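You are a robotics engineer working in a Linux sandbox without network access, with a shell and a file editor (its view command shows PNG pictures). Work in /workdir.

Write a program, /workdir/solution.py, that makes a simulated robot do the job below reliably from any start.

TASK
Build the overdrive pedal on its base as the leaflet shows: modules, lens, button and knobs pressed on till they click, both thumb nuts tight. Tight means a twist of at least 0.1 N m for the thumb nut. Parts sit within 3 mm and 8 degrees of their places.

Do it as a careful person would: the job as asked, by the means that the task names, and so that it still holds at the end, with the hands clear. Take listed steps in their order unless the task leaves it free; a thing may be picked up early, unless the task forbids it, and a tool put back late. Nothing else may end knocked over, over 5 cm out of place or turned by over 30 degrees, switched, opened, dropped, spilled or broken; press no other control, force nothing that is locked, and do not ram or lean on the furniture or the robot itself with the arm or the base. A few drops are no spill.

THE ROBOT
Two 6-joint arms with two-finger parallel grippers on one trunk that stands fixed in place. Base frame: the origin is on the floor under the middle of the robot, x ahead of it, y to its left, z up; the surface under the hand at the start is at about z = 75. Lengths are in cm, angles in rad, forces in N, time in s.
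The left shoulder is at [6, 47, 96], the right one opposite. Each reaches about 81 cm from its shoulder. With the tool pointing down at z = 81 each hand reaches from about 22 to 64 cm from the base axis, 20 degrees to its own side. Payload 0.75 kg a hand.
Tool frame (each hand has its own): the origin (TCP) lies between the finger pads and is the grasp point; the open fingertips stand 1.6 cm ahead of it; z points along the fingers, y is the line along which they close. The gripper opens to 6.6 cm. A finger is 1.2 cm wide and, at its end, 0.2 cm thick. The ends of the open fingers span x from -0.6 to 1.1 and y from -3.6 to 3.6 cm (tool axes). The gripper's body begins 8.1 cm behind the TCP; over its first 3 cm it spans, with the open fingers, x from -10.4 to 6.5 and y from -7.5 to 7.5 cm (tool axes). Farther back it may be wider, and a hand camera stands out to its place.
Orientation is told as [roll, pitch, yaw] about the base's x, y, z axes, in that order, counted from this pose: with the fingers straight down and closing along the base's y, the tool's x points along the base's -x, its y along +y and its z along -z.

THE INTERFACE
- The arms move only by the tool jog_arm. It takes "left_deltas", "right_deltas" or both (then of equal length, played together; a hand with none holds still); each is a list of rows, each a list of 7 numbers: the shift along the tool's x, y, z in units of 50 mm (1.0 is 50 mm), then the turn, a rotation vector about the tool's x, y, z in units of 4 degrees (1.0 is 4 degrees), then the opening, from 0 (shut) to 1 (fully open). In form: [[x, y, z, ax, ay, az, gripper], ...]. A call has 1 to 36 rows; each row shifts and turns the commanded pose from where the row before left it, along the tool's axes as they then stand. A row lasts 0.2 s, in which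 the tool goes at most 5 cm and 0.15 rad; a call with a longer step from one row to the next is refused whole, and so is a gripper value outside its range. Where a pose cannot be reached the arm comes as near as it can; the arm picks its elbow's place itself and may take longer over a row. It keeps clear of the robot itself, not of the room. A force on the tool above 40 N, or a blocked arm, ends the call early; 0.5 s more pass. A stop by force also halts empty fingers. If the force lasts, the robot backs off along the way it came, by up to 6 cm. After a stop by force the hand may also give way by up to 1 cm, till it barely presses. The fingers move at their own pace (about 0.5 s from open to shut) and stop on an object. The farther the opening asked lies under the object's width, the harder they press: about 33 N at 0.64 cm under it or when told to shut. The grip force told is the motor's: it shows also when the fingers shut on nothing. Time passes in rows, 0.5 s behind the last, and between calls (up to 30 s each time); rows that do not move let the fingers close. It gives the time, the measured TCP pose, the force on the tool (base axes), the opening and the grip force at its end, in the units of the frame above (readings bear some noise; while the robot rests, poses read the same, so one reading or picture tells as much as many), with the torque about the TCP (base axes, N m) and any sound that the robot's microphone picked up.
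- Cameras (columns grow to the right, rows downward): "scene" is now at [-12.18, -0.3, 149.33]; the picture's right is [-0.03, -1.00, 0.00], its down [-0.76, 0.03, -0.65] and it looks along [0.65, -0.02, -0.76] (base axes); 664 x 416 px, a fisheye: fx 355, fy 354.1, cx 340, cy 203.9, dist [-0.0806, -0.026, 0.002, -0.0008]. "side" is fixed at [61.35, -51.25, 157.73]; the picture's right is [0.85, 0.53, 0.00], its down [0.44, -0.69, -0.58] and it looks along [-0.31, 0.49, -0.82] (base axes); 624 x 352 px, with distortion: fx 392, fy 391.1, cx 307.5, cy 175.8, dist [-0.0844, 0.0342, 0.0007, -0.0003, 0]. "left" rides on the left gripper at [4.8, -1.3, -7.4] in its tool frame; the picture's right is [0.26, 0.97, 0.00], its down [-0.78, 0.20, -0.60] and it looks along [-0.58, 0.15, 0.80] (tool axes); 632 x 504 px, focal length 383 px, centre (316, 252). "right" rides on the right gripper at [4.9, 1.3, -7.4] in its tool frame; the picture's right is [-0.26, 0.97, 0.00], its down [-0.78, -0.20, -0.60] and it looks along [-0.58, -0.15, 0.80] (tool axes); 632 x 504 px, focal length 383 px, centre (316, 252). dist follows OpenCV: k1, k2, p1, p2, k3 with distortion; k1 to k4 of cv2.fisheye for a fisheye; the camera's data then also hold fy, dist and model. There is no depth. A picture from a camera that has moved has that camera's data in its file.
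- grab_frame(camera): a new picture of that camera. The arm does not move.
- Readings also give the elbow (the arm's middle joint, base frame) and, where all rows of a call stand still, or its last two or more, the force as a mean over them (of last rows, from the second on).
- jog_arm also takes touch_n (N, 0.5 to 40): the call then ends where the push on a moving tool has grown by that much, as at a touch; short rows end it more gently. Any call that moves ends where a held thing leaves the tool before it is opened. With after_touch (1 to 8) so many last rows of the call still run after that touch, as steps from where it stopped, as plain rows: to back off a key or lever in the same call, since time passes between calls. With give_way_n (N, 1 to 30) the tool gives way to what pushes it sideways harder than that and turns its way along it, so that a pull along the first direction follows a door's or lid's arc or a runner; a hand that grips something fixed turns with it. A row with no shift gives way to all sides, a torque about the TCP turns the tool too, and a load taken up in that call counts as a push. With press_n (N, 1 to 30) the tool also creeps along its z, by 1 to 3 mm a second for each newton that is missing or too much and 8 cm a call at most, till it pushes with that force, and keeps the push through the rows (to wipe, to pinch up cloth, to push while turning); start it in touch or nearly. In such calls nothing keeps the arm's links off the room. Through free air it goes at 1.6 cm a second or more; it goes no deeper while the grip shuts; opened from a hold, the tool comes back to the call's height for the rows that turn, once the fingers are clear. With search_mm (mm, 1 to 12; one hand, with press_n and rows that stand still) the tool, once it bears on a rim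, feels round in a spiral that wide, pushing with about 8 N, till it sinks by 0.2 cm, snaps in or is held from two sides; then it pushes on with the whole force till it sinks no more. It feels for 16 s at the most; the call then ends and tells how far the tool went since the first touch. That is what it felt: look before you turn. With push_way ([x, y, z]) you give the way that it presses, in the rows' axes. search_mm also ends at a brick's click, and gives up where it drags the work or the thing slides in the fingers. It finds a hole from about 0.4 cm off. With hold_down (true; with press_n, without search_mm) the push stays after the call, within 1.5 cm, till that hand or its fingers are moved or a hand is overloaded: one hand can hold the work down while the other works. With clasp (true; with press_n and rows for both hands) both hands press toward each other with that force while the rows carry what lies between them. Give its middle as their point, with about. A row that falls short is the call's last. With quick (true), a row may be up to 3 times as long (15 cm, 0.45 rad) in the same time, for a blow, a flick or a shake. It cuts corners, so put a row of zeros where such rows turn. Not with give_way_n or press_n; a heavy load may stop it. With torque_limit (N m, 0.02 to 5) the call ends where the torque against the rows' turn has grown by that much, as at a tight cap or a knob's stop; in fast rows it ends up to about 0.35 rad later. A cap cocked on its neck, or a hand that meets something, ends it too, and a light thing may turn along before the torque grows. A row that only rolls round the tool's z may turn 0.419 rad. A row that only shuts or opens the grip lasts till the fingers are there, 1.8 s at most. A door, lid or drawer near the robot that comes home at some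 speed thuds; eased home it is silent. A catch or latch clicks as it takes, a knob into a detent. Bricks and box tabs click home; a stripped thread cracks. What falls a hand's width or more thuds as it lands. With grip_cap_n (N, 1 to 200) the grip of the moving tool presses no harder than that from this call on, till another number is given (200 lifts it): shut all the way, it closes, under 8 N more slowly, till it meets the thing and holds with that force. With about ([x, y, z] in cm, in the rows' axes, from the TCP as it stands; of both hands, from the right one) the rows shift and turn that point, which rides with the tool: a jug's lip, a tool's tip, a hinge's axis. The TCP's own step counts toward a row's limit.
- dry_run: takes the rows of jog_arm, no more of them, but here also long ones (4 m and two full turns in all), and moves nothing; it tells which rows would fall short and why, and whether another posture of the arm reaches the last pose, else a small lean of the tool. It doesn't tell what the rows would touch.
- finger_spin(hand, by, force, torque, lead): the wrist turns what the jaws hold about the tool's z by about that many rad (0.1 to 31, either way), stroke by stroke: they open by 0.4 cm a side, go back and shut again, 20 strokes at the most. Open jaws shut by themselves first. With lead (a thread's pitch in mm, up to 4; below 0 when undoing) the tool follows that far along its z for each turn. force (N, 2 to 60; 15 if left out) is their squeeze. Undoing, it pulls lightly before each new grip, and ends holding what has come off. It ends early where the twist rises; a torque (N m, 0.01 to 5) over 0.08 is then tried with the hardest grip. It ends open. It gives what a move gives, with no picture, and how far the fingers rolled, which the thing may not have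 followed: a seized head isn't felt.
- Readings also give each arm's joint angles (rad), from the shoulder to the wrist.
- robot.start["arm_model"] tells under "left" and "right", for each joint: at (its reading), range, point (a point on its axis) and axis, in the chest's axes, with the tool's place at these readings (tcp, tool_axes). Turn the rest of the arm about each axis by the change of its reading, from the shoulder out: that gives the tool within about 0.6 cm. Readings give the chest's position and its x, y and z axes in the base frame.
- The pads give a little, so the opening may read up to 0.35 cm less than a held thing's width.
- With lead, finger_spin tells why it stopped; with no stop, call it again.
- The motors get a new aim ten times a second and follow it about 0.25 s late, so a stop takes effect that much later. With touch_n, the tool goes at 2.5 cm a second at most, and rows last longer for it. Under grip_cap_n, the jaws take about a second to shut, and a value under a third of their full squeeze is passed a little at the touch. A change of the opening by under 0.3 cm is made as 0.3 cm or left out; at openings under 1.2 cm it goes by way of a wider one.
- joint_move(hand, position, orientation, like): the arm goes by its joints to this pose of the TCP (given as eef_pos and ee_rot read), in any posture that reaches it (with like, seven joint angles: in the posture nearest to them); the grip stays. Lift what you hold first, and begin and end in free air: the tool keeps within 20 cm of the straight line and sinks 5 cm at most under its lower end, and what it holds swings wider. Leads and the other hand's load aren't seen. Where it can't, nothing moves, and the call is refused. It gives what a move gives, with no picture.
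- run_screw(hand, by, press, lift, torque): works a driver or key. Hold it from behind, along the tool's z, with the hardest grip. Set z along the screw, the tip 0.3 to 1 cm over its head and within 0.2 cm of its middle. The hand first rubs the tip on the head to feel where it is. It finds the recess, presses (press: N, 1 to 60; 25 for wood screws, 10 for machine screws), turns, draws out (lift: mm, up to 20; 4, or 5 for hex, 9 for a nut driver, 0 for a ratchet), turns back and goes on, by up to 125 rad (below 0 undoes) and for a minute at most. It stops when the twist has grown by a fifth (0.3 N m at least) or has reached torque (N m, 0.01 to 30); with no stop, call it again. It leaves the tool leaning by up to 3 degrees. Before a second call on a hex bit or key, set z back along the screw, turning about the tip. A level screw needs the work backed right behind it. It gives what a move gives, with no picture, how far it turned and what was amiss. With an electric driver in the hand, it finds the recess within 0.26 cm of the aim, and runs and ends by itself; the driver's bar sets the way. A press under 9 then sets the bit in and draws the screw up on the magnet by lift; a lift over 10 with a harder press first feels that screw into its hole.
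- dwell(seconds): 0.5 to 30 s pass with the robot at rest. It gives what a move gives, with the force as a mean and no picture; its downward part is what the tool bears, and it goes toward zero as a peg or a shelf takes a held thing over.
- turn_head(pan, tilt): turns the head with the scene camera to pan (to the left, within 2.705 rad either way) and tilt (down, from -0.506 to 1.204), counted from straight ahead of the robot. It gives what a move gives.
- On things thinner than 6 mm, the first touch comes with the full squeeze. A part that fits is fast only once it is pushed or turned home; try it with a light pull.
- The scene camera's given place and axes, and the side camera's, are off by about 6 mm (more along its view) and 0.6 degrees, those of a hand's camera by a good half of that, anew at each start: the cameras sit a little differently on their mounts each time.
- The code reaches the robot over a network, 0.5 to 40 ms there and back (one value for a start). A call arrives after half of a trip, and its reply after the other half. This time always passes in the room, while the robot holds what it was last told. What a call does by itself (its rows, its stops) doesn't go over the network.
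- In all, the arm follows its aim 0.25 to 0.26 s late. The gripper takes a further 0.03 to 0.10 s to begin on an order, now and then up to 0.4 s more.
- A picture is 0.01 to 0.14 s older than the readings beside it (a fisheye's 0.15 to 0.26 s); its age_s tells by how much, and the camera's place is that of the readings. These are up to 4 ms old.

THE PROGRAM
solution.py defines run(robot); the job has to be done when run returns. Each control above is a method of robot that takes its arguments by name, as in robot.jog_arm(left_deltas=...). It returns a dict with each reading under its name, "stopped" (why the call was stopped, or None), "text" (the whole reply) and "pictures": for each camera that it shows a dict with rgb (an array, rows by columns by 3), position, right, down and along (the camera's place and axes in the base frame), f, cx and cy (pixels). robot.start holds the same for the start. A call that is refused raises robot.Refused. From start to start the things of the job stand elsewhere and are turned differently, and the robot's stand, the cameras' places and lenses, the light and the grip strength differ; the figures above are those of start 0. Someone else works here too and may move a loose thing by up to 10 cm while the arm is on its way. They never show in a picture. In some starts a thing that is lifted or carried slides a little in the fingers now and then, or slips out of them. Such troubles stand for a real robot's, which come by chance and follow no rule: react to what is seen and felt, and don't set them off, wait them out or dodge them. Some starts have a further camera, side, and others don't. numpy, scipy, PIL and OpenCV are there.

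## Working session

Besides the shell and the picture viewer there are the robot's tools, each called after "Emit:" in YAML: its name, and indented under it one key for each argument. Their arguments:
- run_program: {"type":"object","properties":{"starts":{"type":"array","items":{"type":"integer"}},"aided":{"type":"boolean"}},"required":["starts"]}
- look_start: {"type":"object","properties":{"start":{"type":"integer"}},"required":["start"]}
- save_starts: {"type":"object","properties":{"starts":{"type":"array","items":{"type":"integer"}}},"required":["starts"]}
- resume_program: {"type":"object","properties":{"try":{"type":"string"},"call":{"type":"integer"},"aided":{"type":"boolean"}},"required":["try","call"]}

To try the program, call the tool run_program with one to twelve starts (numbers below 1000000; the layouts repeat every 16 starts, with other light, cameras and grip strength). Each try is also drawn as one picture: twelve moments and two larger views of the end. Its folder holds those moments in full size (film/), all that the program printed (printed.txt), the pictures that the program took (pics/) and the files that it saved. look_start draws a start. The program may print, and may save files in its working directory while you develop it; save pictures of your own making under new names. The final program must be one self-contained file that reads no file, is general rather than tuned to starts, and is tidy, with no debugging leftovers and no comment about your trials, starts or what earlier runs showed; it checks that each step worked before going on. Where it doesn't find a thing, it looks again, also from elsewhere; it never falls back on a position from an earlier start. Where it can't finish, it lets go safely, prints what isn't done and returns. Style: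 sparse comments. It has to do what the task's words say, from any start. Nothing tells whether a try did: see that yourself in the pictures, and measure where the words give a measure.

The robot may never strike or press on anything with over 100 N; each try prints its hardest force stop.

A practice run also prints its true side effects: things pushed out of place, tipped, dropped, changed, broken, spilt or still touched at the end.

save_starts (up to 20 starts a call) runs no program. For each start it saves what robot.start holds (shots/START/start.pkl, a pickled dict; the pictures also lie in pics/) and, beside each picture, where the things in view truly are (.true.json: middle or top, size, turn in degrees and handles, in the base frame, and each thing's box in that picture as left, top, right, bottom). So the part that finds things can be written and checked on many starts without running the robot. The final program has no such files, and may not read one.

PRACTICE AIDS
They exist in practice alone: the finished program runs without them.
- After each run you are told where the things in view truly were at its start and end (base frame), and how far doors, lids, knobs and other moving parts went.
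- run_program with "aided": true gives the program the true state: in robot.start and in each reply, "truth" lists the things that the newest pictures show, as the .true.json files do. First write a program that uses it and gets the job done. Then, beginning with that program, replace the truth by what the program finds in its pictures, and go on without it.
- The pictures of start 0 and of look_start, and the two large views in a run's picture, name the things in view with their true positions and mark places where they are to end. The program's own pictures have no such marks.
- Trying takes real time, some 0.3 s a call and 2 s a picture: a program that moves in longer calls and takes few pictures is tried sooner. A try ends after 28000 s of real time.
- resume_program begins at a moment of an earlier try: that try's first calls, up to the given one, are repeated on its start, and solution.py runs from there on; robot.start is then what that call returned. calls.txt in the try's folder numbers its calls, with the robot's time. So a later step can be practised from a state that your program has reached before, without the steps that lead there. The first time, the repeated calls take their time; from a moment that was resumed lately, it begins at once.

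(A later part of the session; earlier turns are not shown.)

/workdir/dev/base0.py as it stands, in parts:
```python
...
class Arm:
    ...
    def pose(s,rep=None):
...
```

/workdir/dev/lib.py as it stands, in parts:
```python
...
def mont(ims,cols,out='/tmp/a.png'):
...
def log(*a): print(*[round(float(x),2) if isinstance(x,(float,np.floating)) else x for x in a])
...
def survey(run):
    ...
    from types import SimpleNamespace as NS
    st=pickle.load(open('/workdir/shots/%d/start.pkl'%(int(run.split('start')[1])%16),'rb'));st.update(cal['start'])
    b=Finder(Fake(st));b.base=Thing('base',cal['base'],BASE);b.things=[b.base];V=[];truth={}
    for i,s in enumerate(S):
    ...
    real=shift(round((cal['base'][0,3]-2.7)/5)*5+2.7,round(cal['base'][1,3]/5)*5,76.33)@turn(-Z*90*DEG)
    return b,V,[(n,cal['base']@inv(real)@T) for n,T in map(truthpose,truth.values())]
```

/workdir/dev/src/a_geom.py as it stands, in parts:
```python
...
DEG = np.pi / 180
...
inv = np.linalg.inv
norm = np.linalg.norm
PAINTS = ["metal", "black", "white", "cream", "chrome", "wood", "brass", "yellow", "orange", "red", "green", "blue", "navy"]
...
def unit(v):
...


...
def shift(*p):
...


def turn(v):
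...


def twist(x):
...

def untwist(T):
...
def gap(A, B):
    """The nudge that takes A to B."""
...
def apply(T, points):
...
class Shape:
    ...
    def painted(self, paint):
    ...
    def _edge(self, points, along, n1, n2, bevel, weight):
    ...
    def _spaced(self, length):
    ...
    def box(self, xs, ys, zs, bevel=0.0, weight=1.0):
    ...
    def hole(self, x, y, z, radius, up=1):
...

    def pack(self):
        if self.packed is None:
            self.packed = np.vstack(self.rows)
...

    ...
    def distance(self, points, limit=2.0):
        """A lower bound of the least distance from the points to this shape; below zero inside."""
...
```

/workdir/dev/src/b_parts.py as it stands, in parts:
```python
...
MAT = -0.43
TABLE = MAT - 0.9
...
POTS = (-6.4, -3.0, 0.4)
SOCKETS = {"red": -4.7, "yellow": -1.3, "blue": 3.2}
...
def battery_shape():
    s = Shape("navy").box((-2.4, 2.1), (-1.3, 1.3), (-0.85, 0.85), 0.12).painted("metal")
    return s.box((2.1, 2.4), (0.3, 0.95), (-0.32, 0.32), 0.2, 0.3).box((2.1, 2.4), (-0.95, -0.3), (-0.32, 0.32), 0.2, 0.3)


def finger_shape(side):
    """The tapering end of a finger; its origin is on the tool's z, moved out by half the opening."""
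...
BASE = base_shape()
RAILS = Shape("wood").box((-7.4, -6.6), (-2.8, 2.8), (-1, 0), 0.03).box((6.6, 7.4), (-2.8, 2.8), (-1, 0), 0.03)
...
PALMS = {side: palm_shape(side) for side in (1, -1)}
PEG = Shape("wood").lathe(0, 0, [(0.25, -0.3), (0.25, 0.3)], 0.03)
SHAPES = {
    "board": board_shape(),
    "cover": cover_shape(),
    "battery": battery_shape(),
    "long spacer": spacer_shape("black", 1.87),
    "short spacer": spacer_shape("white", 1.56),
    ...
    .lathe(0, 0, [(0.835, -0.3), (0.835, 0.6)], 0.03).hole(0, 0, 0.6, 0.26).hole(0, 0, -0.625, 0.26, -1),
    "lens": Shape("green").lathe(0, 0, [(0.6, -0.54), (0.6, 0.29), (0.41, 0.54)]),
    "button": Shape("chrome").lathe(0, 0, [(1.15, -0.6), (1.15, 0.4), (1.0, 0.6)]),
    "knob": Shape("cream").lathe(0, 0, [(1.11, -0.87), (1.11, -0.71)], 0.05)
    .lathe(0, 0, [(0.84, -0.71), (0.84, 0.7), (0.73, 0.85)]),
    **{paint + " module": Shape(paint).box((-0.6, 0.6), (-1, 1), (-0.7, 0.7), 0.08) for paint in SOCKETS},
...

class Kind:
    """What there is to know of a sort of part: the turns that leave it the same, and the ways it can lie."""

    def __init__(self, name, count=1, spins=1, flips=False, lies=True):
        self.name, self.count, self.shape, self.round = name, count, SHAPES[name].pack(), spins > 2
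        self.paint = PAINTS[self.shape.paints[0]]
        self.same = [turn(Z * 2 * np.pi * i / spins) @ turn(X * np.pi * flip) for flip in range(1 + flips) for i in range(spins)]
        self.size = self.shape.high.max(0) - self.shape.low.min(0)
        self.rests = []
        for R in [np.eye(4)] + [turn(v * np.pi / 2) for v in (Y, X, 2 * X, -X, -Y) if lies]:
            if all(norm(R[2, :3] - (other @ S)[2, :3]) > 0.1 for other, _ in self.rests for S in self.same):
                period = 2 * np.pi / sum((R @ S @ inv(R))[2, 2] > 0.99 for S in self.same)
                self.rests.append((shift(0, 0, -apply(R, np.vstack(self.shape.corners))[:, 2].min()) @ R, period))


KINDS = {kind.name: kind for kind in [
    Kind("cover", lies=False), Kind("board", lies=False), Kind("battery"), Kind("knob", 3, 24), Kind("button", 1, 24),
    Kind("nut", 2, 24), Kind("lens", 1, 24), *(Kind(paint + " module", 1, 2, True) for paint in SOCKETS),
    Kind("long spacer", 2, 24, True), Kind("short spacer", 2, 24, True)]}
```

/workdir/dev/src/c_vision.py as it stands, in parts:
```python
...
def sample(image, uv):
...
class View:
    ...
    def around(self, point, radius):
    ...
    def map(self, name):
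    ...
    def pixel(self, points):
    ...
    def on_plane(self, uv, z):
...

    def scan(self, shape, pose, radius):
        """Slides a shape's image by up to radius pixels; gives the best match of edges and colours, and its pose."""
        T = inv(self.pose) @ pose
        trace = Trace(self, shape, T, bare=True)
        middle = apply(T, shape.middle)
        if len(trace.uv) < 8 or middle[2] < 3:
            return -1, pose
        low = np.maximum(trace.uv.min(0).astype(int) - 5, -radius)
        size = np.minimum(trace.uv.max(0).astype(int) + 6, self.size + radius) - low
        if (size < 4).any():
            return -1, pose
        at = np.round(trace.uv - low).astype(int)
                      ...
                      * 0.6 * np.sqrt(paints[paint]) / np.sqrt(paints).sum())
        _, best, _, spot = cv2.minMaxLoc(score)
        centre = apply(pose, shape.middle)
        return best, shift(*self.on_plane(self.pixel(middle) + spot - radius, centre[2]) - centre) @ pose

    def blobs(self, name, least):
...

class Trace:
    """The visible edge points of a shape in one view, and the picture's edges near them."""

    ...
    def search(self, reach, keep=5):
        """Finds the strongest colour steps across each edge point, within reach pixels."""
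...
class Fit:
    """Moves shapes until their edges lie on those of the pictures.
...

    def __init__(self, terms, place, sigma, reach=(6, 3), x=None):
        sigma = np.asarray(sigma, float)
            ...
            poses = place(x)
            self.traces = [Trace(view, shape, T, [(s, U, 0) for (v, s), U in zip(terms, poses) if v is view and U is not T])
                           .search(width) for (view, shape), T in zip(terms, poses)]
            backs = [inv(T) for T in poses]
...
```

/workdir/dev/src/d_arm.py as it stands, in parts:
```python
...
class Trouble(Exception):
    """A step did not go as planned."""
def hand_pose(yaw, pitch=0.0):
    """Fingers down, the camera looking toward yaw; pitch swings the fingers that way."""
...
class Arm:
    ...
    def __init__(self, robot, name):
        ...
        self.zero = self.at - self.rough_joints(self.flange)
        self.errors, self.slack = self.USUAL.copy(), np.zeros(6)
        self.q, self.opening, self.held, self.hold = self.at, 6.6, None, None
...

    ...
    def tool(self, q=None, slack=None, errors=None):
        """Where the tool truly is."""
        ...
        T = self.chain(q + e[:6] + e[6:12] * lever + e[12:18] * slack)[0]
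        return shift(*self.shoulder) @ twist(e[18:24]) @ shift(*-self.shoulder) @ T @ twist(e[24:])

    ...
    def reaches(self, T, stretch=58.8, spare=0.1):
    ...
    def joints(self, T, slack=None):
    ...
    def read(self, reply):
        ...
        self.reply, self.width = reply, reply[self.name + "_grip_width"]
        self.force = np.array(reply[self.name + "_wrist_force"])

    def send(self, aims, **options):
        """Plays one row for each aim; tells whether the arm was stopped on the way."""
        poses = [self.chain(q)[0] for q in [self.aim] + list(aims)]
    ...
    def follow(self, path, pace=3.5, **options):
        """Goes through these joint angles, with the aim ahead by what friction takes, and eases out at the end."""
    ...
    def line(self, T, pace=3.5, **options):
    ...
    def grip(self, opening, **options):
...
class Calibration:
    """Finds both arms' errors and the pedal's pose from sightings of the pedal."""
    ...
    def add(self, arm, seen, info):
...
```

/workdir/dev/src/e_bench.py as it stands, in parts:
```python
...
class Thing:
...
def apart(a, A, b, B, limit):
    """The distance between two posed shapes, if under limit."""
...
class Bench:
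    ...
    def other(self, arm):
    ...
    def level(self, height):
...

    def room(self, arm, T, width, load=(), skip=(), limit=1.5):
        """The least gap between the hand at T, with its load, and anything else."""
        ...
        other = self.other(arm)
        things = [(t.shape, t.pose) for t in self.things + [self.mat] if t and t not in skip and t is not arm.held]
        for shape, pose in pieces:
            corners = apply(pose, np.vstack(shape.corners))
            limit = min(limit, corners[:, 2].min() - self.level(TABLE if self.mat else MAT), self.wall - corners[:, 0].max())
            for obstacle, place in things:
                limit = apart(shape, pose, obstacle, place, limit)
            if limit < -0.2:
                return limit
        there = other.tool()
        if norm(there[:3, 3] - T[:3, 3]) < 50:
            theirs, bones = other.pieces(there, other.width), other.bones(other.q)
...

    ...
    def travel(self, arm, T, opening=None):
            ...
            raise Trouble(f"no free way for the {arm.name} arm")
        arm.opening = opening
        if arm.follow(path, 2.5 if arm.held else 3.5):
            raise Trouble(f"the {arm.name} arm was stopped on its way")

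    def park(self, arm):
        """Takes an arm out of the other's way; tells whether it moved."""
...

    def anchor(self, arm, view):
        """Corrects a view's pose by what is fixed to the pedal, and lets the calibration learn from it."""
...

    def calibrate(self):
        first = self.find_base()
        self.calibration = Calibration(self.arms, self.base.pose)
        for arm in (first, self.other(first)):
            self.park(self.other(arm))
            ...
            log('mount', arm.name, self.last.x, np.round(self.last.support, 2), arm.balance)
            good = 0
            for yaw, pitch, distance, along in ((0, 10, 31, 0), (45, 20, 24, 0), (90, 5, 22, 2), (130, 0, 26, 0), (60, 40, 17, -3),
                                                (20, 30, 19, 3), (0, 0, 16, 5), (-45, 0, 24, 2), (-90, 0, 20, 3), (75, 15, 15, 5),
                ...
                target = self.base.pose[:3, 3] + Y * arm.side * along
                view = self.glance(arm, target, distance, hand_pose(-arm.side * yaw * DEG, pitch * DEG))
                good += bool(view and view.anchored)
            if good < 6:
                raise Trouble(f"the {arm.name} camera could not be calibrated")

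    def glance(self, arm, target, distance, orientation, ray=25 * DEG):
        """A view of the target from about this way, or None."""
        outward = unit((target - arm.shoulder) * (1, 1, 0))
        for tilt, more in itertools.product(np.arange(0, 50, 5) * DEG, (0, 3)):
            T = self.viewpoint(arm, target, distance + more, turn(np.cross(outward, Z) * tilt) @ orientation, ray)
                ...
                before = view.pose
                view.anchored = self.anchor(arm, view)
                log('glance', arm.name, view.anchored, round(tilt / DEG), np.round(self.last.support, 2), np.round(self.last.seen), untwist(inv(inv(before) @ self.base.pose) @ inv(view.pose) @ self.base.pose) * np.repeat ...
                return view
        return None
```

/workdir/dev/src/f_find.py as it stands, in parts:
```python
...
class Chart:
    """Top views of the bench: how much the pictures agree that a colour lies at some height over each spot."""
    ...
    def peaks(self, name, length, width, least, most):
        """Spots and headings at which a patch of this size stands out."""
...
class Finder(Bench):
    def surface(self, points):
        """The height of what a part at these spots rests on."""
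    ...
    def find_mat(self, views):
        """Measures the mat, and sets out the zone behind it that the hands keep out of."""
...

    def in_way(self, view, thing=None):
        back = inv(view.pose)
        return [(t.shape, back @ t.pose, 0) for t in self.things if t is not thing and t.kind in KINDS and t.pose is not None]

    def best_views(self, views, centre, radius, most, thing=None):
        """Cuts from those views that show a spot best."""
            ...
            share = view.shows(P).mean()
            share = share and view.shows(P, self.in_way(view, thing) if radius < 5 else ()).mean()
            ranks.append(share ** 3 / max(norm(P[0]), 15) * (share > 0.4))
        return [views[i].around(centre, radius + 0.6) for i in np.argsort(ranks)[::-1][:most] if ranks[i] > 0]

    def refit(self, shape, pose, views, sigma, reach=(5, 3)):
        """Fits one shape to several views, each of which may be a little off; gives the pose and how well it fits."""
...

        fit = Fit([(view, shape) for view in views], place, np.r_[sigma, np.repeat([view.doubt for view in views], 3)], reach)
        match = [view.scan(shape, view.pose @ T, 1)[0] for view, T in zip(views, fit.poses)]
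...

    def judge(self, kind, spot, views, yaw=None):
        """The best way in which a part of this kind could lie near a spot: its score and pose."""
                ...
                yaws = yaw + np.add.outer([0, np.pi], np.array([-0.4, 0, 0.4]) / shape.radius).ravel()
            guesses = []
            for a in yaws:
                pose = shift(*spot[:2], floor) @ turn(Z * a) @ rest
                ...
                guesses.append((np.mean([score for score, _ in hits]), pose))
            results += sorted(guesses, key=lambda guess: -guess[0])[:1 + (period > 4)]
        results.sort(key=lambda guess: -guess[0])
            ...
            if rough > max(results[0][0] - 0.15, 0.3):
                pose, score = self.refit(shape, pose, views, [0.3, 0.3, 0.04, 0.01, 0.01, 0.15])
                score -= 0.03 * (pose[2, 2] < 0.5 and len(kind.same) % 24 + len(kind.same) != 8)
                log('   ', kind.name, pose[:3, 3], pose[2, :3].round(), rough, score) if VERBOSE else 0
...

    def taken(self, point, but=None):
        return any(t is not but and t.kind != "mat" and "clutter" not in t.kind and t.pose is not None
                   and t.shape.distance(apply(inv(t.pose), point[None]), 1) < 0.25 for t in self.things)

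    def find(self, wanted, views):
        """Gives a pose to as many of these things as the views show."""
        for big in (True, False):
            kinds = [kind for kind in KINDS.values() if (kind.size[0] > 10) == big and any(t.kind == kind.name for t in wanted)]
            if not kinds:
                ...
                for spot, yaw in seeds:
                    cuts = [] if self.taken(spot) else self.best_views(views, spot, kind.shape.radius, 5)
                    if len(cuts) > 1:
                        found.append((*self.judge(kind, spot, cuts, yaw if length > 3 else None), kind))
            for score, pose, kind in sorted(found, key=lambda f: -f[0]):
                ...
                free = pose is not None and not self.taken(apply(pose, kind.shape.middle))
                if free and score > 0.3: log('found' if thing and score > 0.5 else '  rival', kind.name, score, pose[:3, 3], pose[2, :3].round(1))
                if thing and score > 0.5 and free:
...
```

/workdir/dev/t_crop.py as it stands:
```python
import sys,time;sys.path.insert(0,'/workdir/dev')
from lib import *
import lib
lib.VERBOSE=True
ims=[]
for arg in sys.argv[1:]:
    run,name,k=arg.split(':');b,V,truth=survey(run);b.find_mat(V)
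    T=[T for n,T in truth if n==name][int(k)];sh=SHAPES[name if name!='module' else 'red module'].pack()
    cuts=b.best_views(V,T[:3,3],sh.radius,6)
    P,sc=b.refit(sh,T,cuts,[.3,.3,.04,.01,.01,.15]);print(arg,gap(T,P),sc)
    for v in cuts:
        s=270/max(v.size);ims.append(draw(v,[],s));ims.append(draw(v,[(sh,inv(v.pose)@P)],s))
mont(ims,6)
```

View /tmp/a.png

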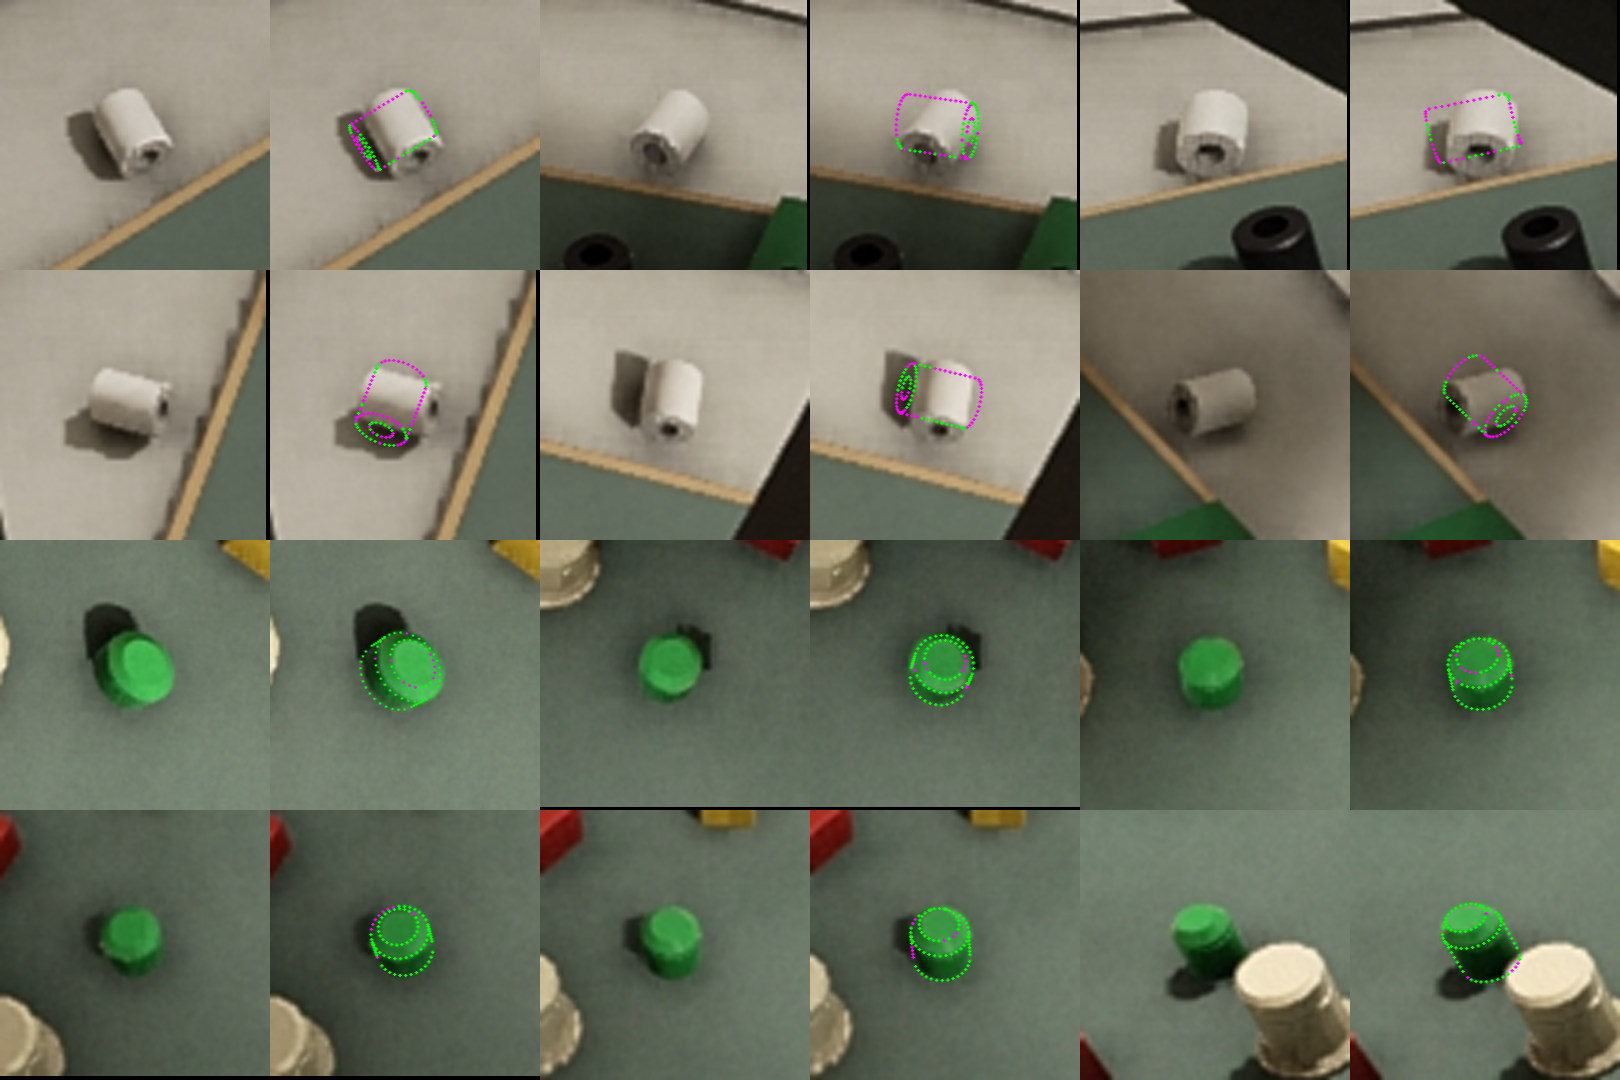

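```bash
cd /workdir; sed -i "s/map(truthpose,truth.values())/map(truthpose,[t for t in truth.values() if 'yaw' in t and 'tilt' in t])/" dev/lib.py; python - <<'E'
import sys;sys.path.insert(0,'/workdir/dev')
from lib import *
ims=[]
for run in ('012_start5','012_start2','012_start1','012_start11'):
    b,V,truth=survey(run);T=truth[0][1];sh=SHAPES['battery'].pack()
    cuts=b.best_views(V,T[:3,3],sh.radius,4);P,sc=b.refit(sh,T,cuts,[.3,.3,.04,.01,.01,.15]);print(gap(T,P),sc)
    u,v=np.meshgrid(np.arange(-3,3,.0125),np.arange(2,-2,-.0125));G=apply(P,np.stack([u,v,0*u+.85],-1))
    im=np.uint8(np.mean([sample(c.map('smooth'),c.pixel(apply(inv(c.pose),G))) for c in cuts],0))[...,::-1].copy()
    for k in np.arange(-3,3,.5): cv2.line(im,(int((k+3)*80),0),(int((k+3)*80),320),(0,90,0) if k else (0,0,200));cv2.line(im,(0,int((2-k)*80)),(480,int((2-k)*80)),(0,90,0) if k else (0,0,200))
    ims.append(im)
mont(ims,4)
E
```

```text
[ 0.005 -0.003 -0.048 -0.011  0.005  0.005] 0.7191970991233694
[ 0.038  0.069 -0.081  0.014 -0.     0.004] 0.7778860063829935
[ 0.027 -0.015 -0.094  0.002 -0.008  0.003] 0.7783456830332971
[-0.049 -0.049 -0.042  0.008  0.006 -0.006] 0.833094897606005
```

View /tmp/a.png

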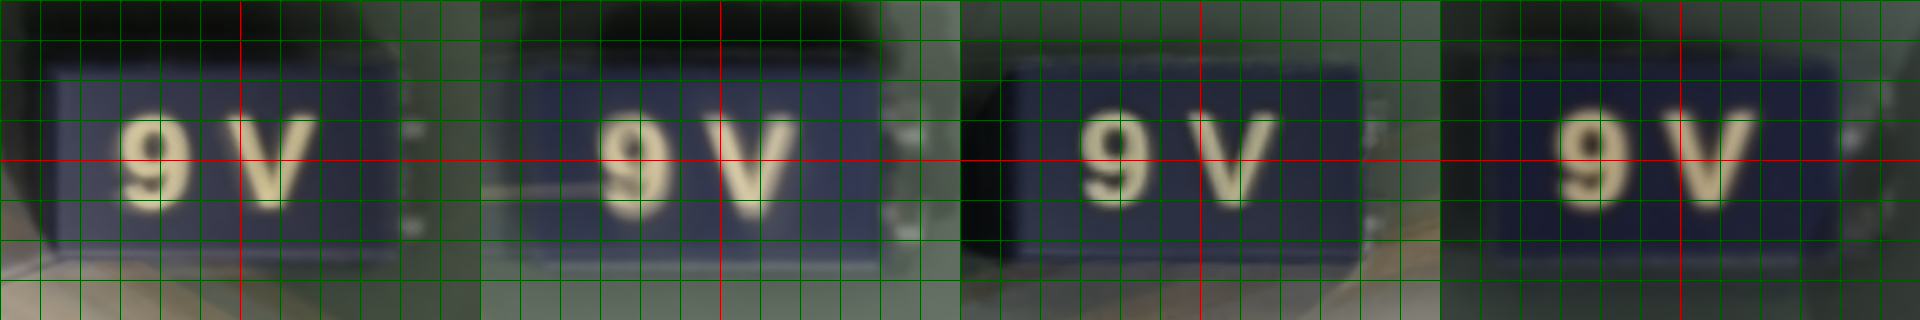

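```bash
cd /workdir; python - <<'E'
p='dev/src/a_geom.py';s=open(p).read()
s=s.replace('''    def pack(self):
''','''    def print(self, z, outline, weight=1.0):
        points = np.array([(x, y, z) for x, y in outline])
        for a, b in zip(points, points[1:]):
            self._edge(a + self._spaced(norm(b - a)) * (b - a), unit(b - a), Z, Z, 0, weight)
        return self

    def pack(self):
''')
open(p,'w').write(s)
p='dev/src/b_parts.py';s=open(p).read()
s=s.replace('''0.12).painted("metal")
    return s.box((2.1''','''0.12).painted("metal")
    s.print(0.85, [(-0.14, 0.58), (0.12, 0.58), (0.4, -0.28), (0.69, 0.58), (0.95, 0.58), (0.53, -0.6), (0.27, -0.6), (-0.14, 0.58)], 2)
    s.print(0.85, [(-1.45, -0.42), (-1.07, -0.62), (-0.75, -0.45), (-0.63, 0), (-0.73, 0.45), (-1.08, 0.61), (-1.42, 0.48),
                   (-1.52, 0.2), (-1.42, -0.1)], 2)
    return s.box((2.1''')
s=s.replace("(0.41, 0.54)]),","(0.41, 0.54)]).hole(0, 0, -0.54, 0.24, -1),").replace("(1.0, 0.6)]),","(1.0, 0.6)]).hole(0, 0, -0.6, 0.45, -1),").replace("(0.73, 0.85)]),","(0.73, 0.85)]).hole(0, 0, -0.87, 0.3, -1),")
s=s.replace("""        self.paint = PAINTS[self.shape.paints[0]]
""","""        self.paint, self.flips = PAINTS[self.shape.paints[0]], flips
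""")
open(p,'w').write(s)

p='dev/src/c_vision.py';s=open(p).read()
s=s.replace('''    def scan(self, shape, pose, radius):
        """Slides a shape's image by up to radius pixels; gives the best match of edges and colours, and its pose."""
        T = inv(self.pose) @ pose
        trace = Trace(self, shape, T, bare=True)
        middle = apply(T, shape.middle)
        if len(trace.uv) < 8 or middle[2] < 3:
            return -1, pose
''','''    def match(self, shape, pose, radius):
        """How well a shape's edges and colours match the picture, for shifts of up to radius pixels."""
        T = inv(self.pose) @ pose
        trace, nothing = Trace(self, shape, T, bare=True), np.zeros((2 * radius + 1,) * 2, np.float32)
        if len(trace.uv) < 8 or apply(T, shape.middle)[2] < 3:
            return nothing
''').replace('''        if (size < 4).any():
            return -1, pose''','''        if (size < 4).any():
            return nothing''').replace('''        _, best, _, spot = cv2.minMaxLoc(score)
        centre = apply(pose, shape.middle)
        return best, shift(*self.on_plane(self.pixel(middle) + spot - radius, centre[2]) - centre) @ pose
''','''        return score

    def scan(self, shape, pose, radius):
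        """The best match when the shape slides at its height, and its pose there."""
        _, best, _, spot = cv2.minMaxLoc(self.match(shape, pose, radius))
        centre = apply(pose, shape.middle)
        return best, shift(*self.on_plane(self.pixel(apply(inv(self.pose), centre)) + spot - radius, centre[2]) - centre) @ pose
''')
s=s.replace('''class Trace:''','''def slide(views, shape, pose, reach):
    """Slides a shape at its height, by up to reach, to where it matches all the views best."""
    steps = np.arange(-reach, reach + 0.01, 0.06)
    moves, total = np.stack(np.meshgrid(steps, steps, [0]), -1)[:, :, 0], 0
    for view in views:
        uv = view.pixel(apply(inv(view.pose), apply(pose, shape.middle) + moves))
        uv -= uv[len(steps) // 2, len(steps) // 2]
        radius = int(min(abs(uv).max(), 80)) + 1
        total += sample(cv2.dilate(view.match(shape, pose, radius), np.ones((3, 3))), uv + radius)
    return total.max() / len(views), shift(*moves.reshape(-1, 3)[total.argmax()]) @ pose


class Trace:''')
open(p,'w').write(s)

p='dev/src/f_find.py';s=open(p).read()
a=s.index("            guesses = []\n");b=s.index("            results += sorted")
s=s[:a]+'''            guesses = [slide(views[:4], shape, shift(*spot[:2], floor) @ turn(Z * a) @ rest, reach) for a in yaws]
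'''+s[b:]
s=s.replace("def judge(self, kind, spot, views, yaw=None):","def judge(self, kind, spot, views, yaw=None, reach=0.6):")
s=s.replace("score -= 0.03 * (pose[2, 2] < 0.5 and len(kind.same) % 24 + len(kind.same) != 8)","score -= 0.04 * (pose[2, 2] < 0.5 and not kind.flips)")
s=s.replace('''                    cuts = [] if self.taken(spot) else self.best_views(views, spot, kind.shape.radius, 5)
                    if len(cuts) > 1:
                        found.append((*self.judge(kind, spot, cuts, yaw if length > 3 else None), kind))''','''                    cuts = [] if self.taken(spot) else self.best_views(views, spot, kind.shape.radius, 5)
                    if len(cuts) > 1:
                        found.append((*self.judge(kind, spot, cuts, yaw if length > 3 else None, 1.2), kind))''')
s=s.replace("views[i].around(centre, radius + 0.6)","views[i].around(centre, radius + 1.2)")
s=s.replace('''        return any(t is not but and t.kind != "mat" and "clutter" not in t.kind and t.pose is not None''','''        return any(t is not but and t.kind not in ("mat", "low clutter") and t.pose is not None''')
s=s.replace("score > 0.5","score > 0.62")
open(p,'w').write(s)
E
python dev/t_find.py 012_start5 012_start1 012_start2 012_start11 | grep -v "^found.* \(0\.9\|1\.\)"| awk '!/rival/ || $0 ~ / 0\.[5-9][0-9]? \[/'
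```

```text
mat -9.75 12.55 -45.75 45.75
found short spacer 0.75 [56.595 14.797 75.682] [-1. -0. -0.]
  rival short spacer 0.56 [ 56.384 -23.086  75.692] [-1.  0.  0.]
  rival short spacer 0.51 [ 56.821 -48.928  75.687] [-1.  0. -0.]
time 28
012_start5 cover 0mm 0d | board 1mm 1d | battery 1mm 0d | knob 0mm 0d | knob 54mm 0d  <<< | knob 0mm 0d | button 1mm 0d | nut 0mm 0d | nut 0mm 0d | lens 1mm 0d | red mod 1mm 1d | yellow  0mm 0d | blue mo 0mm 2d | long sp 0mm 0d | long sp 0mm 0d | short s 1mm 0d | short s 0mm 89d  <<<
mat -9.75 12.35 -45.95 45.75
  rival short spacer 0.52 [ 57.07  -39.12   75.701] [-1. -0. -0.]
  rival short spacer 0.52 [ 56.849 -49.981  75.677] [-1. -0. -0.]
  rival short spacer 0.5 [ 56.427 -22.075  75.664] [-1. -0.  0.]
time 25
012_start1 cover 0mm 0d | board 1mm 1d | battery 0mm 1d | knob 0mm 0d | knob 0mm 0d | knob 0mm 0d | button 1mm 0d | nut 1mm 0d | nut 0mm 0d | lens 1mm 0d | red mod 0mm 5d | yellow  0mm 4d | blue mo 1mm 3d | long sp 0mm 0d | long sp 0mm 0d | short s 0mm 0d | short s 0mm 0d
mat -9.75 12.55 -45.95 45.95
  rival blue module 0.59 [47.155 -6.634 76.804] [-0. -0.  1.]
time 30
012_start2 cover 0mm 0d | board 1mm 1d | battery 1mm 1d | knob 1mm 1d | knob 97mm 0d  <<< | knob 1mm 0d | button 1mm 0d | nut 0mm 0d | nut 0mm 0d | lens 1mm 0d | red mod 0mm 1d | yellow  1mm 0d | blue mo 0mm 0d | long sp 1mm 0d | long sp 0mm 0d | short s 1mm 0d | short s 1mm 0d
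mat -9.75 12.35 -45.95 45.75
  rival short spacer 0.54 [ 56.716 -24.229  75.745] [-1.  0. -0.]
  rival short spacer 0.51 [ 56.606 -49.964  75.744] [-1.  0. -0.]
time 26
012_start11 cover 1mm 0d | board 1mm 1d | battery 1mm 0d | knob 1mm 0d | knob 112mm 0d  <<< | knob 1mm 0d | button 2mm 0d | nut 2mm 0d | nut 1mm 0d | lens 0mm 0d | red mod 1mm 0d | yellow  2mm 4d | blue mo 1mm 1d | long sp 0mm 0d | long sp 1mm 0d | short s 1mm 0d | short s 1mm 1d
```

```bash
cd /workdir
python - <<'E'
p='dev/src/b_parts.py';s=open(p).read()
a=s.index("class Kind:")
s=s[:a]+'''class Kind:
    """A sort of part: the turns that leave it the same, the ways it can lie, and where the fingers may take it."""

    def __init__(self, name, count, grips, rim=0.22, spins=1, flips=False):
        self.name, self.count, self.shape, self.round = name, count, SHAPES[name].pack(), spins > 2
        self.grips, self.rim, self.flips = grips, rim, flips
        self.paint, self.size = PAINTS[self.shape.paints[0]], self.shape.high.max(0) - self.shape.low.min(0)
        self.big, self.foot = self.size[0] > 10, self.shape.low[:, 2].min()
        self.same = [turn(Z * 2 * np.pi * i / spins) @ turn(X * np.pi * flip) for flip in range(1 + flips) for i in range(spins)]
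        self.rests = []
        for R in [np.eye(4)] + [turn(v * np.pi / 2) for v in (Y, X, 2 * X, -X, -Y) if not self.big]:
            if all(norm(R[2, :3] - (other @ S)[2, :3]) > 0.1 for other, _ in self.rests for S in self.same):
                period = 2 * np.pi / sum((R @ S @ inv(R))[2, 2] > 0.99 for S in self.same)
                self.rests.append((shift(0, 0, -apply(R, np.vstack(self.shape.corners))[:, 2].min()) @ R, period))


def grips(width, z=0.0, x=0.0, ways=1, frame=np.eye(4), cost=0.0):
    """Frames whose origin the fingers aim at and whose y they close along, with the part's width there."""
    return [(shift(x, 0, z) @ frame @ turn(Z * 2 * np.pi * i / ways), width, cost) for i in range(ways)]


ACROSS, ON_END = turn(Z * np.pi / 2), turn(X * np.pi / 2)
KINDS = {kind.name: kind for kind in [
    Kind("cover", 1, sum((grips(5.8, 2.6, x, 2, cost=abs(x) / 2) for x in (0, -2, 2)), [])),
    Kind("board", 1, grips(0.56, 2.0, POTS[2], 24), rim=1.15),
    Kind("battery", 1, grips(2.6, 0.2, -0.15, 2) + grips(1.7, 0, -0.15, 2, ON_END, 2), rim=0.5),
    Kind("knob", 3, grips(1.68, 0.1), rim=0.4, spins=24),
    Kind("button", 1, grips(2.3), spins=24),
    Kind("nut", 2, grips(1.67, 0.15), rim=0.3, spins=24),
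    Kind("lens", 1, grips(1.2), spins=24),
    *(Kind(paint + " module", 1, grips(2.0) + grips(1.2, frame=ACROSS, cost=1) + grips(1.4, frame=ON_END, cost=1), 0.5, 2, True)
      for paint in SOCKETS),
    Kind("long spacer", 2, grips(1.2), spins=24, flips=True),
    Kind("short spacer", 2, grips(1.2), spins=24, flips=True)]}
'''
open(p,'w').write(s)

p='dev/src/f_find.py';s=open(p).read()
s=s.replace("(kind.size[0] > 10) == big","kind.big == big")
s=s.replace('''    def in_way(self, view, thing=None):
        back = inv(view.pose)
        return [(t.shape, back @ t.pose, 0) for t in self.things if t is not thing and t.kind in KINDS and t.pose is not None]

''','')
s=s.replace("self.in_way(view, thing) if radius < 5 else ()","self.in_way(view, [thing]) if radius < 5 else ()")
s=s.replace('''    def refit(self, shape, pose, views, sigma, reach=(5, 3)):''','''    def refit(self, shape, pose, views, sigma, reach=(5, 3), thing=None):''')
s=s.replace('''np.r_[sigma, np.repeat([view.doubt for view in views], 3)], reach)''','''np.r_[sigma, np.repeat([view.doubt for view in views], 3)], reach,
                  hiding=lambda view: self.in_way(view, [thing]))''')
s=s.replace("def judge(self, kind, spot, views, yaw=None, reach=0.6):","def judge(self, kind, spot, views, yaw=None, reach=0.6, thing=None):").replace("0.01, 0.01, 0.15])","0.01, 0.01, 0.15], thing=thing)")
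s+='''
    def tour(self, arm, spots):
        """Pictures of these spots (ahead of and beside the pedal, camera's heading), taken with one hand."""
        self.park(self.other(arm))
        views = [self.glance(arm, apply(self.base.pose, np.array([-y * arm.side, x, 0])), 26, hand_pose(-arm.side * yaw * DEG, -15 * DEG))
                 for x, y, yaw in spots]
        return [view for view in views if view]

    def survey(self, views):
        spots = [(-12, 3, 30), (-8, 14, 0), (-8, 25, 10), (-8, 37, 0), (5, 38, 0), (5, 30, 40), (5, 22, 0), (6, 12, 50), (3, 25, 90)]
        for arm in sorted(self.arms, key=lambda arm: abs(arm.tool()[1, 3])):
            views += self.tour(arm, spots)
        self.find_mat(views)
        parts = [Thing(kind.name, None) for kind in KINDS.values() for _ in range(kind.count)]
        self.things += parts
        self.find(parts, views)
        board = next(t for t in parts if t.kind == "board")
        if board.pose is not None:
            self.things.append(Thing("rails", board.pose, RAILS))
        chart = Chart(self, views, 0.3, ["wood"])
        for spot, _ in chart.peaks("wood", 0.6, 0.6, 0.3, 30):
            if not self.taken(spot) and (self.surface(spot + 1.2 * np.array([X, Y, -X, -Y])) > self.level(MAT - 0.1)).all():
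                self.things.append(Thing("peg", shift(*spot), PEG))
                log('peg', spot)
'''
open(p,'w').write(s)

p='dev/src/c_vision.py';s=open(p).read()
s=s.replace("def __init__(self, terms, place, sigma, reach=(6, 3), x=None):","def __init__(self, terms, place, sigma, reach=(6, 3), x=None, hiding=lambda view: []):")
s=s.replace('''[(s, U, 0) for (v, s), U in zip(terms, poses) if v is view and U is not T])
                           .search(width) for''','''hiding(view) + [(s, U, 0) for (v, s), U in zip(terms, poses) if v is view and U is not T])
                           .search(width) for''')
open(p,'w').write(s)

p='dev/src/d_arm.py';s=open(p).read()
s=s.replace("self.errors, self.slack = self.USUAL.copy(), np.zeros(6)","self.errors, self.slack, self.trim = self.USUAL.copy(), np.zeros(6), np.eye(4)")
s=s.replace('''        return shift(*self.shoulder) @ twist(e[18:24]) @ shift(*-self.shoulder) @ T @ twist(e[24:])''','''        T = shift(*self.shoulder) @ twist(e[18:24]) @ shift(*-self.shoulder) @ T @ twist(e[24:])
        return self.trim @ T if errors is None else T''')
s=s.replace('''        self.force = np.array(reply[self.name + "_wrist_force"])
''','''        self.force = np.array(reply[self.name + "_wrist_force"])
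        if self.held:
            self.held.pose = self.tool() @ self.hold
''')
open(p,'w').write(s)

p='dev/src/e_bench.py';s=open(p).read()
s=s.replace('''        things = [(t.shape, t.pose) for t in self.things + [self.mat] if t and t not in skip and t is not arm.held]
''','''        things = [(t.shape, t.pose) for t in self.things if t.pose is not None and t not in skip and t not in (arm.held, other.held)
                  and norm(t.centre - T[:3, 3]) < t.shape.radius + 26]
''')
s=s.replace('''        arm.opening = opening
        if arm.follow(path''','''        arm.opening = opening
        if norm(arm.tool()[:3, 3] - T[:3, 3]) > 6:
            arm.trim = np.eye(4)
            path[-1] = arm.joints(T)
        if arm.follow(path''')
a=s.index("    def anchor(");b=s.index("    def calibrate(")
s=s[:a]+'''    def in_way(self, view, but):
        """The parts that may hide others in a view."""
        back = inv(view.pose)
        return [(t.shape, back @ t.pose, 0.05) for t in self.things if t not in but and t.kind in KINDS and t.pose is not None]

    def anchor(self, arm, view, learn=True):
        """Corrects a view's pose, and the arm's, by what is fixed to the pedal; the calibration learns from it."""
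        fixed = [t for t in self.things if t is self.base or t.fitted and KINDS[t.kind].big]
        doubt = np.linalg.cholesky(self.calibration.doubt(arm) * 2)
        pedal = inv(view.pose) @ self.base.pose
        blur = norm(doubt[:3], axis=1).max() * view.f / norm(pedal[:3, 3])
        start = np.zeros(6)
        if blur > 6 and len(fixed) == 1:
            turns = np.linspace(-2, 2, 9) * norm(doubt[5])
            found = max((view.scan(BASE, self.base.pose @ turn(Z * a), int(min(3 * blur, 110))) for a in turns),
                        key=lambda guess: guess[0])[1]
            start = np.linalg.solve(doubt, untwist(inv(self.base.pose) @ found))
        inner = [inv(self.base.pose) @ t.pose for t in fixed]
        fit = Fit([(view, t.shape) for t in fixed], lambda x: [pedal @ twist(doubt @ x) @ T for T in inner],
                  np.ones(6), (10, 6, 4, 3) if blur > 4 else (8, 4, 3), start, lambda v: self.in_way(v, fixed))
        self.last = fit
        if sum(fit.seen) < 60 or np.average(fit.support, weights=fit.seen) < 0.5:
            return False
        seen = pedal @ twist(doubt @ fit.x)
        if learn:
            self.calibration.add(arm, seen, inv(doubt).T @ fit.info @ inv(doubt))
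            move = self.calibration.pedal() @ inv(self.base.pose)
            for thing in self.things:
                thing.pose = None if thing.pose is None else move @ thing.pose
        view.pose, view.doubt = self.base.pose @ inv(seen), 0.05
        arm.trim = view.pose @ inv(arm.tool(errors=arm.errors) @ arm.mount)
        arm.read(arm.reply)
        return True

'''+s[b:]
s=s.replace('''        self.calibration = Calibration(self.arms, self.base.pose)
''','''        self.calibration, views = Calibration(self.arms, self.base.pose), []
''')
s=s.replace('''            good = 0
''','''            taken = []
''')
s=s.replace('''                view = self.glance(arm, target, distance, hand_pose(-arm.side * yaw * DEG, pitch * DEG))
                good += bool(view and view.anchored)
            if good < 6:
                raise Trouble(f"the {arm.name} camera could not be calibrated")
''','''                view = self.glance(arm, target, distance, hand_pose(-arm.side * yaw * DEG, pitch * DEG))
                taken += [(view, inv(self.base.pose) @ view.pose)] if view and view.anchored else []
            if len(taken) < 6:
                raise Trouble(f"the {arm.name} camera could not be calibrated")
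            views += taken
        for view, pose in views:
            view.pose = self.base.pose @ pose
        return [view for view, _ in views]
''')
s=s.replace('''                view.anchored = self.anchor(arm, view)
''','''                view.anchored = self.anchor(arm, view)
                view.maps.clear()
''')
open(p,'w').write(s)
E
cat > dev/src/g_plan.py <<'E'


# ---------------------------------------------------------------- choosing grips

TIP, PAD = 1.62, 0.36        # the fingertip's end and the finger's middle line, in the tool's frame
PITCHES = np.arange(-180, 180, 7.5) * DEG


class Stop:
    """A pose at which a part is taken or left, and the hand poses that can hold it there."""

    def __init__(self, bench, thing, pose, rise, seated=False):
        self.bench, self.thing, self.pose, self.rise, self.seated = bench, thing, pose, rise, seated
        kind = self.kind = KINDS[thing.kind]
        self.floor = apply(pose, np.vstack(kind.shape.corners))[:, 2].min() + (kind.rim if seated or kind.big else 0.22)
        self.ways, self.known = {}, {}
        variants = pose @ np.array(kind.same)
        for g, (frame, width, extra) in enumerate(kind.grips):
            for p, pitch in enumerate(PITCHES):
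                T = variants @ self.hand(g, p, 0.3)
                fit = (abs(T[:, 2, 1]) < 0.2) & (T[:, 2, 2] < -0.54)
                for arm in bench.arms if fit.any() else ():
                    wrist = T[:, :3, 3] - arm.reach * T[:, :3, 2] - arm.shoulder
                    stretch = np.maximum(norm(wrist, axis=1), norm(wrist + Z * rise, axis=1))
                    facing = -(unit(T[:, :2, 0]) * unit(wrist[:, :2])).sum(1)
                    cost = ((np.arccos(np.clip(-T[:, 2, 2], -1, 1)) / ((20 if seated else 45) * DEG)) ** 2 + extra * (0.5 + seated)
                            + 0.3 * (1 - facing) ** 2 + 0.3 * np.maximum(stretch - 57, 0) ** 2)
                    good = np.flatnonzero(fit & (stretch < 58.9))
                    if len(good):
                        self.ways[arm, g, p] = [(cost[i], variants[i]) for i in good[np.argsort(cost[good])]]

    def hand(self, g, p, past):
        """The tool's pose in the part's frame, with the fingertips this far past the grip's middle."""
        return self.kind.grips[g][0] @ turn(Y * (np.pi - PITCHES[p])) @ shift(-PAD, 0, past - TIP)

    def past(self, key):
        T = self.ways[key][0][1] @ self.hand(*key[1:], 0)
        lowest = apply(T, np.array([[PAD - 0.5, 0, TIP], [PAD + 0.5, 0, TIP]]))[:, 2].min()
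        return min(0.65, (lowest - self.floor) / -T[2, 2])

    def best(self, key):
        """The cost, the part's pose and the fingers' opening for the best hand pose with this grip."""
        if key not in self.known:
            arm, width, best = key[0], self.kind.grips[key[1]][1], (np.inf, None, None)
            hand = self.hand(*key[1:], self.past(key))
            skip = [self.thing] + [t for t in self.bench.things if t.kind == "low clutter" and self.bench.taken_by(t, self.pose)]
            for cost, pose in self.ways[key]:
                T = pose @ hand
                if cost >= best[0] or not (arm.reaches(T, 59.2, 0.15) and arm.reaches(shift(0, 0, self.rise) @ T, 59.2, 0.15)):
                    continue
                for spare, tight in ((0.6, 0.3)[self.seated], 0), (0.3, 0.5):
                    opening, room = min(width + 2 * spare, 6.6), 1.0
                    for height in (0, self.rise / 2, self.rise):
                        room = room if room < 0.1 else self.bench.room(arm, shift(0, 0, height) @ T, opening, skip=skip, limit=room, planning=True)
                    if room >= 0.1 and cost + tight + 2 * (1 - room) ** 3 < best[0]:
                        best = cost + tight + 2 * (1 - room) ** 3, pose, opening
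                    if room > 0.4 or self.seated:
                        break
            if self.kind.big and apart(PALMS[arm.side], hand, self.kind.shape, np.eye(4), 1) < 0.5:
                best = np.inf, None, None
            self.known[key] = best
        return self.known[key]


class Move:
    """The best way to take a part at one stop and leave it at another, without letting go."""

    def __init__(self, start, end, limit=20.0):
        self.cost, self.end = np.inf, end
        keys = sorted(start.ways.keys() & end.ways.keys(), key=lambda k: (start.ways[k][0][0] + end.ways[k][0][0], k[0].side, k[1:]))
        for key in keys:
            past = min(start.past(key), end.past(key))
            shallow = 2 * max(0.3 - past, 0)
            if past < -0.2 or start.ways[key][0][0] + end.ways[key][0][0] + shallow >= min(self.cost, limit):
                continue
            if start.best(key)[0] + end.ways[key][0][0] + shallow < min(self.cost, limit):
                cost = start.best(key)[0] + end.best(key)[0] + shallow
                if cost < min(self.cost, limit):
                    self.cost, self.arm, self.width = cost, key[0], start.kind.grips[key[1]][1]
                    self.hold = inv(start.hand(*key[1:], past))
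                    (_, self.source, self.opening), (_, self.target, self.release) = start.best(key), end.best(key)


class Planner(Finder):
    def taken_by(self, obstacle, pose):
        return obstacle.shape.distance(apply(inv(obstacle.pose), pose[None, :3, 3]), 1) < 0

    def clearings(self, thing, near):
        """Spots on the mat with free room round them, those next to a point first."""
        kind, spots = KINDS[thing.kind], []
        low, high = self.mat.shape.low[0] + kind.shape.radius + 0.8, self.mat.shape.high[0] - kind.shape.radius - 0.8
        others = [t for t in self.things if t is not thing and t is not self.mat and t.pose is not None]
        for x, y in itertools.product(np.arange(low[0], high[0] - 4, 1.0), np.arange(low[1], high[1], 1.5)):
            p = apply(self.mat.pose, np.array([x, y, MAT]))
            if norm(p - near) < 25:
                free = min(t.shape.distance(apply(inv(t.pose), p + [(0, 0, 0.2), (0, 0, 1.2)]), 7) for t in others) - kind.shape.radius
                if free > 1:
                    spots.append((norm(p - near) + 3 * max(3 - free, 0), p))
        chosen = []
        for _, p in sorted(spots, key=lambda spot: spot[0]):
            if all(norm(p - other) > 4 for other in chosen):
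                chosen.append(p)
        return chosen

    def stages(self, thing, rests):
        """Poses in which a part may be set down to be taken anew."""
        kind, x = KINDS[thing.kind], self.base.pose[0, 3]
        for y, count in ((0, 3), (-19, 2), (19, 2)):
            for spot, (rest, period) in itertools.product(self.clearings(thing, np.array([x - 7, y, self.level(MAT)]))[:count], rests):
                for yaw in np.arange(0, period - 0.01, np.pi / 6):
                    yield Stop(self, thing, shift(*spot) @ turn(Z * yaw) @ rest, 1.5)

    def plan(self, thing, goal, rise):
        """The next move toward a part's place: straight there, or to where it can be taken better."""
        kind = KINDS[thing.kind]
        start, end = Stop(self, thing, thing.pose, 3), Stop(self, thing, goal, rise, True)
        best = Move(start, end)
        total = best.cost
        for rests in (kind.rests[:1], kind.rests[1:]) if not kind.big else ():
            for stage in self.stages(thing, rests) if total > 5 else ():
                second = Move(stage, end, total - 3)
                first = Move(start, stage, total - 3 - second.cost) if second.cost < np.inf else second
                if first.cost + second.cost + 3 < total:
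                    best, total = first, first.cost + second.cost + 3
            if total < np.inf:
                return best
        if total == np.inf and not kind.big:
            others = [rest for rest in kind.rests if min(norm((rest[0] @ S)[2, :3] - thing.pose[2, :3]) for S in kind.same) > 0.7]
            for rests in [[rest] for rest in kind.rests if rest is kind.rests[0] or any(rest is other for other in others)] + [kind.rests]:
                for stage in self.stages(thing, rests):
                    move = Move(start, stage, min(best.cost, 20))
                    best = move if move.cost < best.cost else best
                if best.cost < np.inf:
                    break
        if best.cost == np.inf:
            raise Trouble(f"no grip reaches the {thing.kind}")
        return best
E
python - <<'E'
p='/workdir/dev/src/e_bench.py';s=open(p).read()
s=s.replace("def room(self, arm, T, width, load=(), skip=(), limit=1.5):","def room(self, arm, T, width, load=(), skip=(), limit=1.5, planning=False):")
s=s.replace('''            limit = min(limit, corners[:, 2].min() - self.level(TABLE if self.mat else MAT), self.wall - corners[:, 0].max())
            for obstacle, place in things:
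                limit = apart(shape, pose, obstacle, place, limit)
''','''            limit = min(limit, corners[:, 2].min() - self.level(TABLE if self.mat else MAT) + planning, self.wall - corners[:, 0].max())
            for obstacle, place in things:
                limit = apart(shape, pose, obstacle, place, limit)
''')
s=s.replace("if norm(there[:3, 3] - T[:3, 3]) < 50:","if norm(there[:3, 3] - T[:3, 3]) < 50 and not planning:")
open(p,'w').write(s)
E
sed -i 's/b=Finder(Fake(st))/b=Planner(Fake(st))/' dev/lib.py; grep -n "def room" -A 16 dev/src/e_bench.py
```

```text
38:    def room(self, arm, T, width, load=(), skip=(), limit=1.5, planning=False):
39-        """The least gap between the hand at T, with its load, and anything else."""
40-        pieces = arm.pieces(T, width) + [(shape, T @ hold) for shape, hold in load]
41-        other = self.other(arm)
42-        things = [(t.shape, t.pose) for t in self.things if t.pose is not None and t not in skip and t not in (arm.held, other.held)
43-                  and norm(t.centre - T[:3, 3]) < t.shape.radius + 26]
44-        for shape, pose in pieces:
45-            corners = apply(pose, np.vstack(shape.corners))
46-            limit = min(limit, corners[:, 2].min() - self.level(TABLE if self.mat else MAT) + planning, self.wall - corners[:, 0].max())
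47-            for obstacle, place in things:
48-                limit = apart(shape, pose, obstacle, place, limit)
49-            if limit < -0.2:
50-                return limit
51-        there = other.tool()
52-        if norm(there[:3, 3] - T[:3, 3]) < 50 and not planning:
53-            theirs, bones = other.pieces(there, other.width), other.bones(other.q)
54-            if other.held:
```

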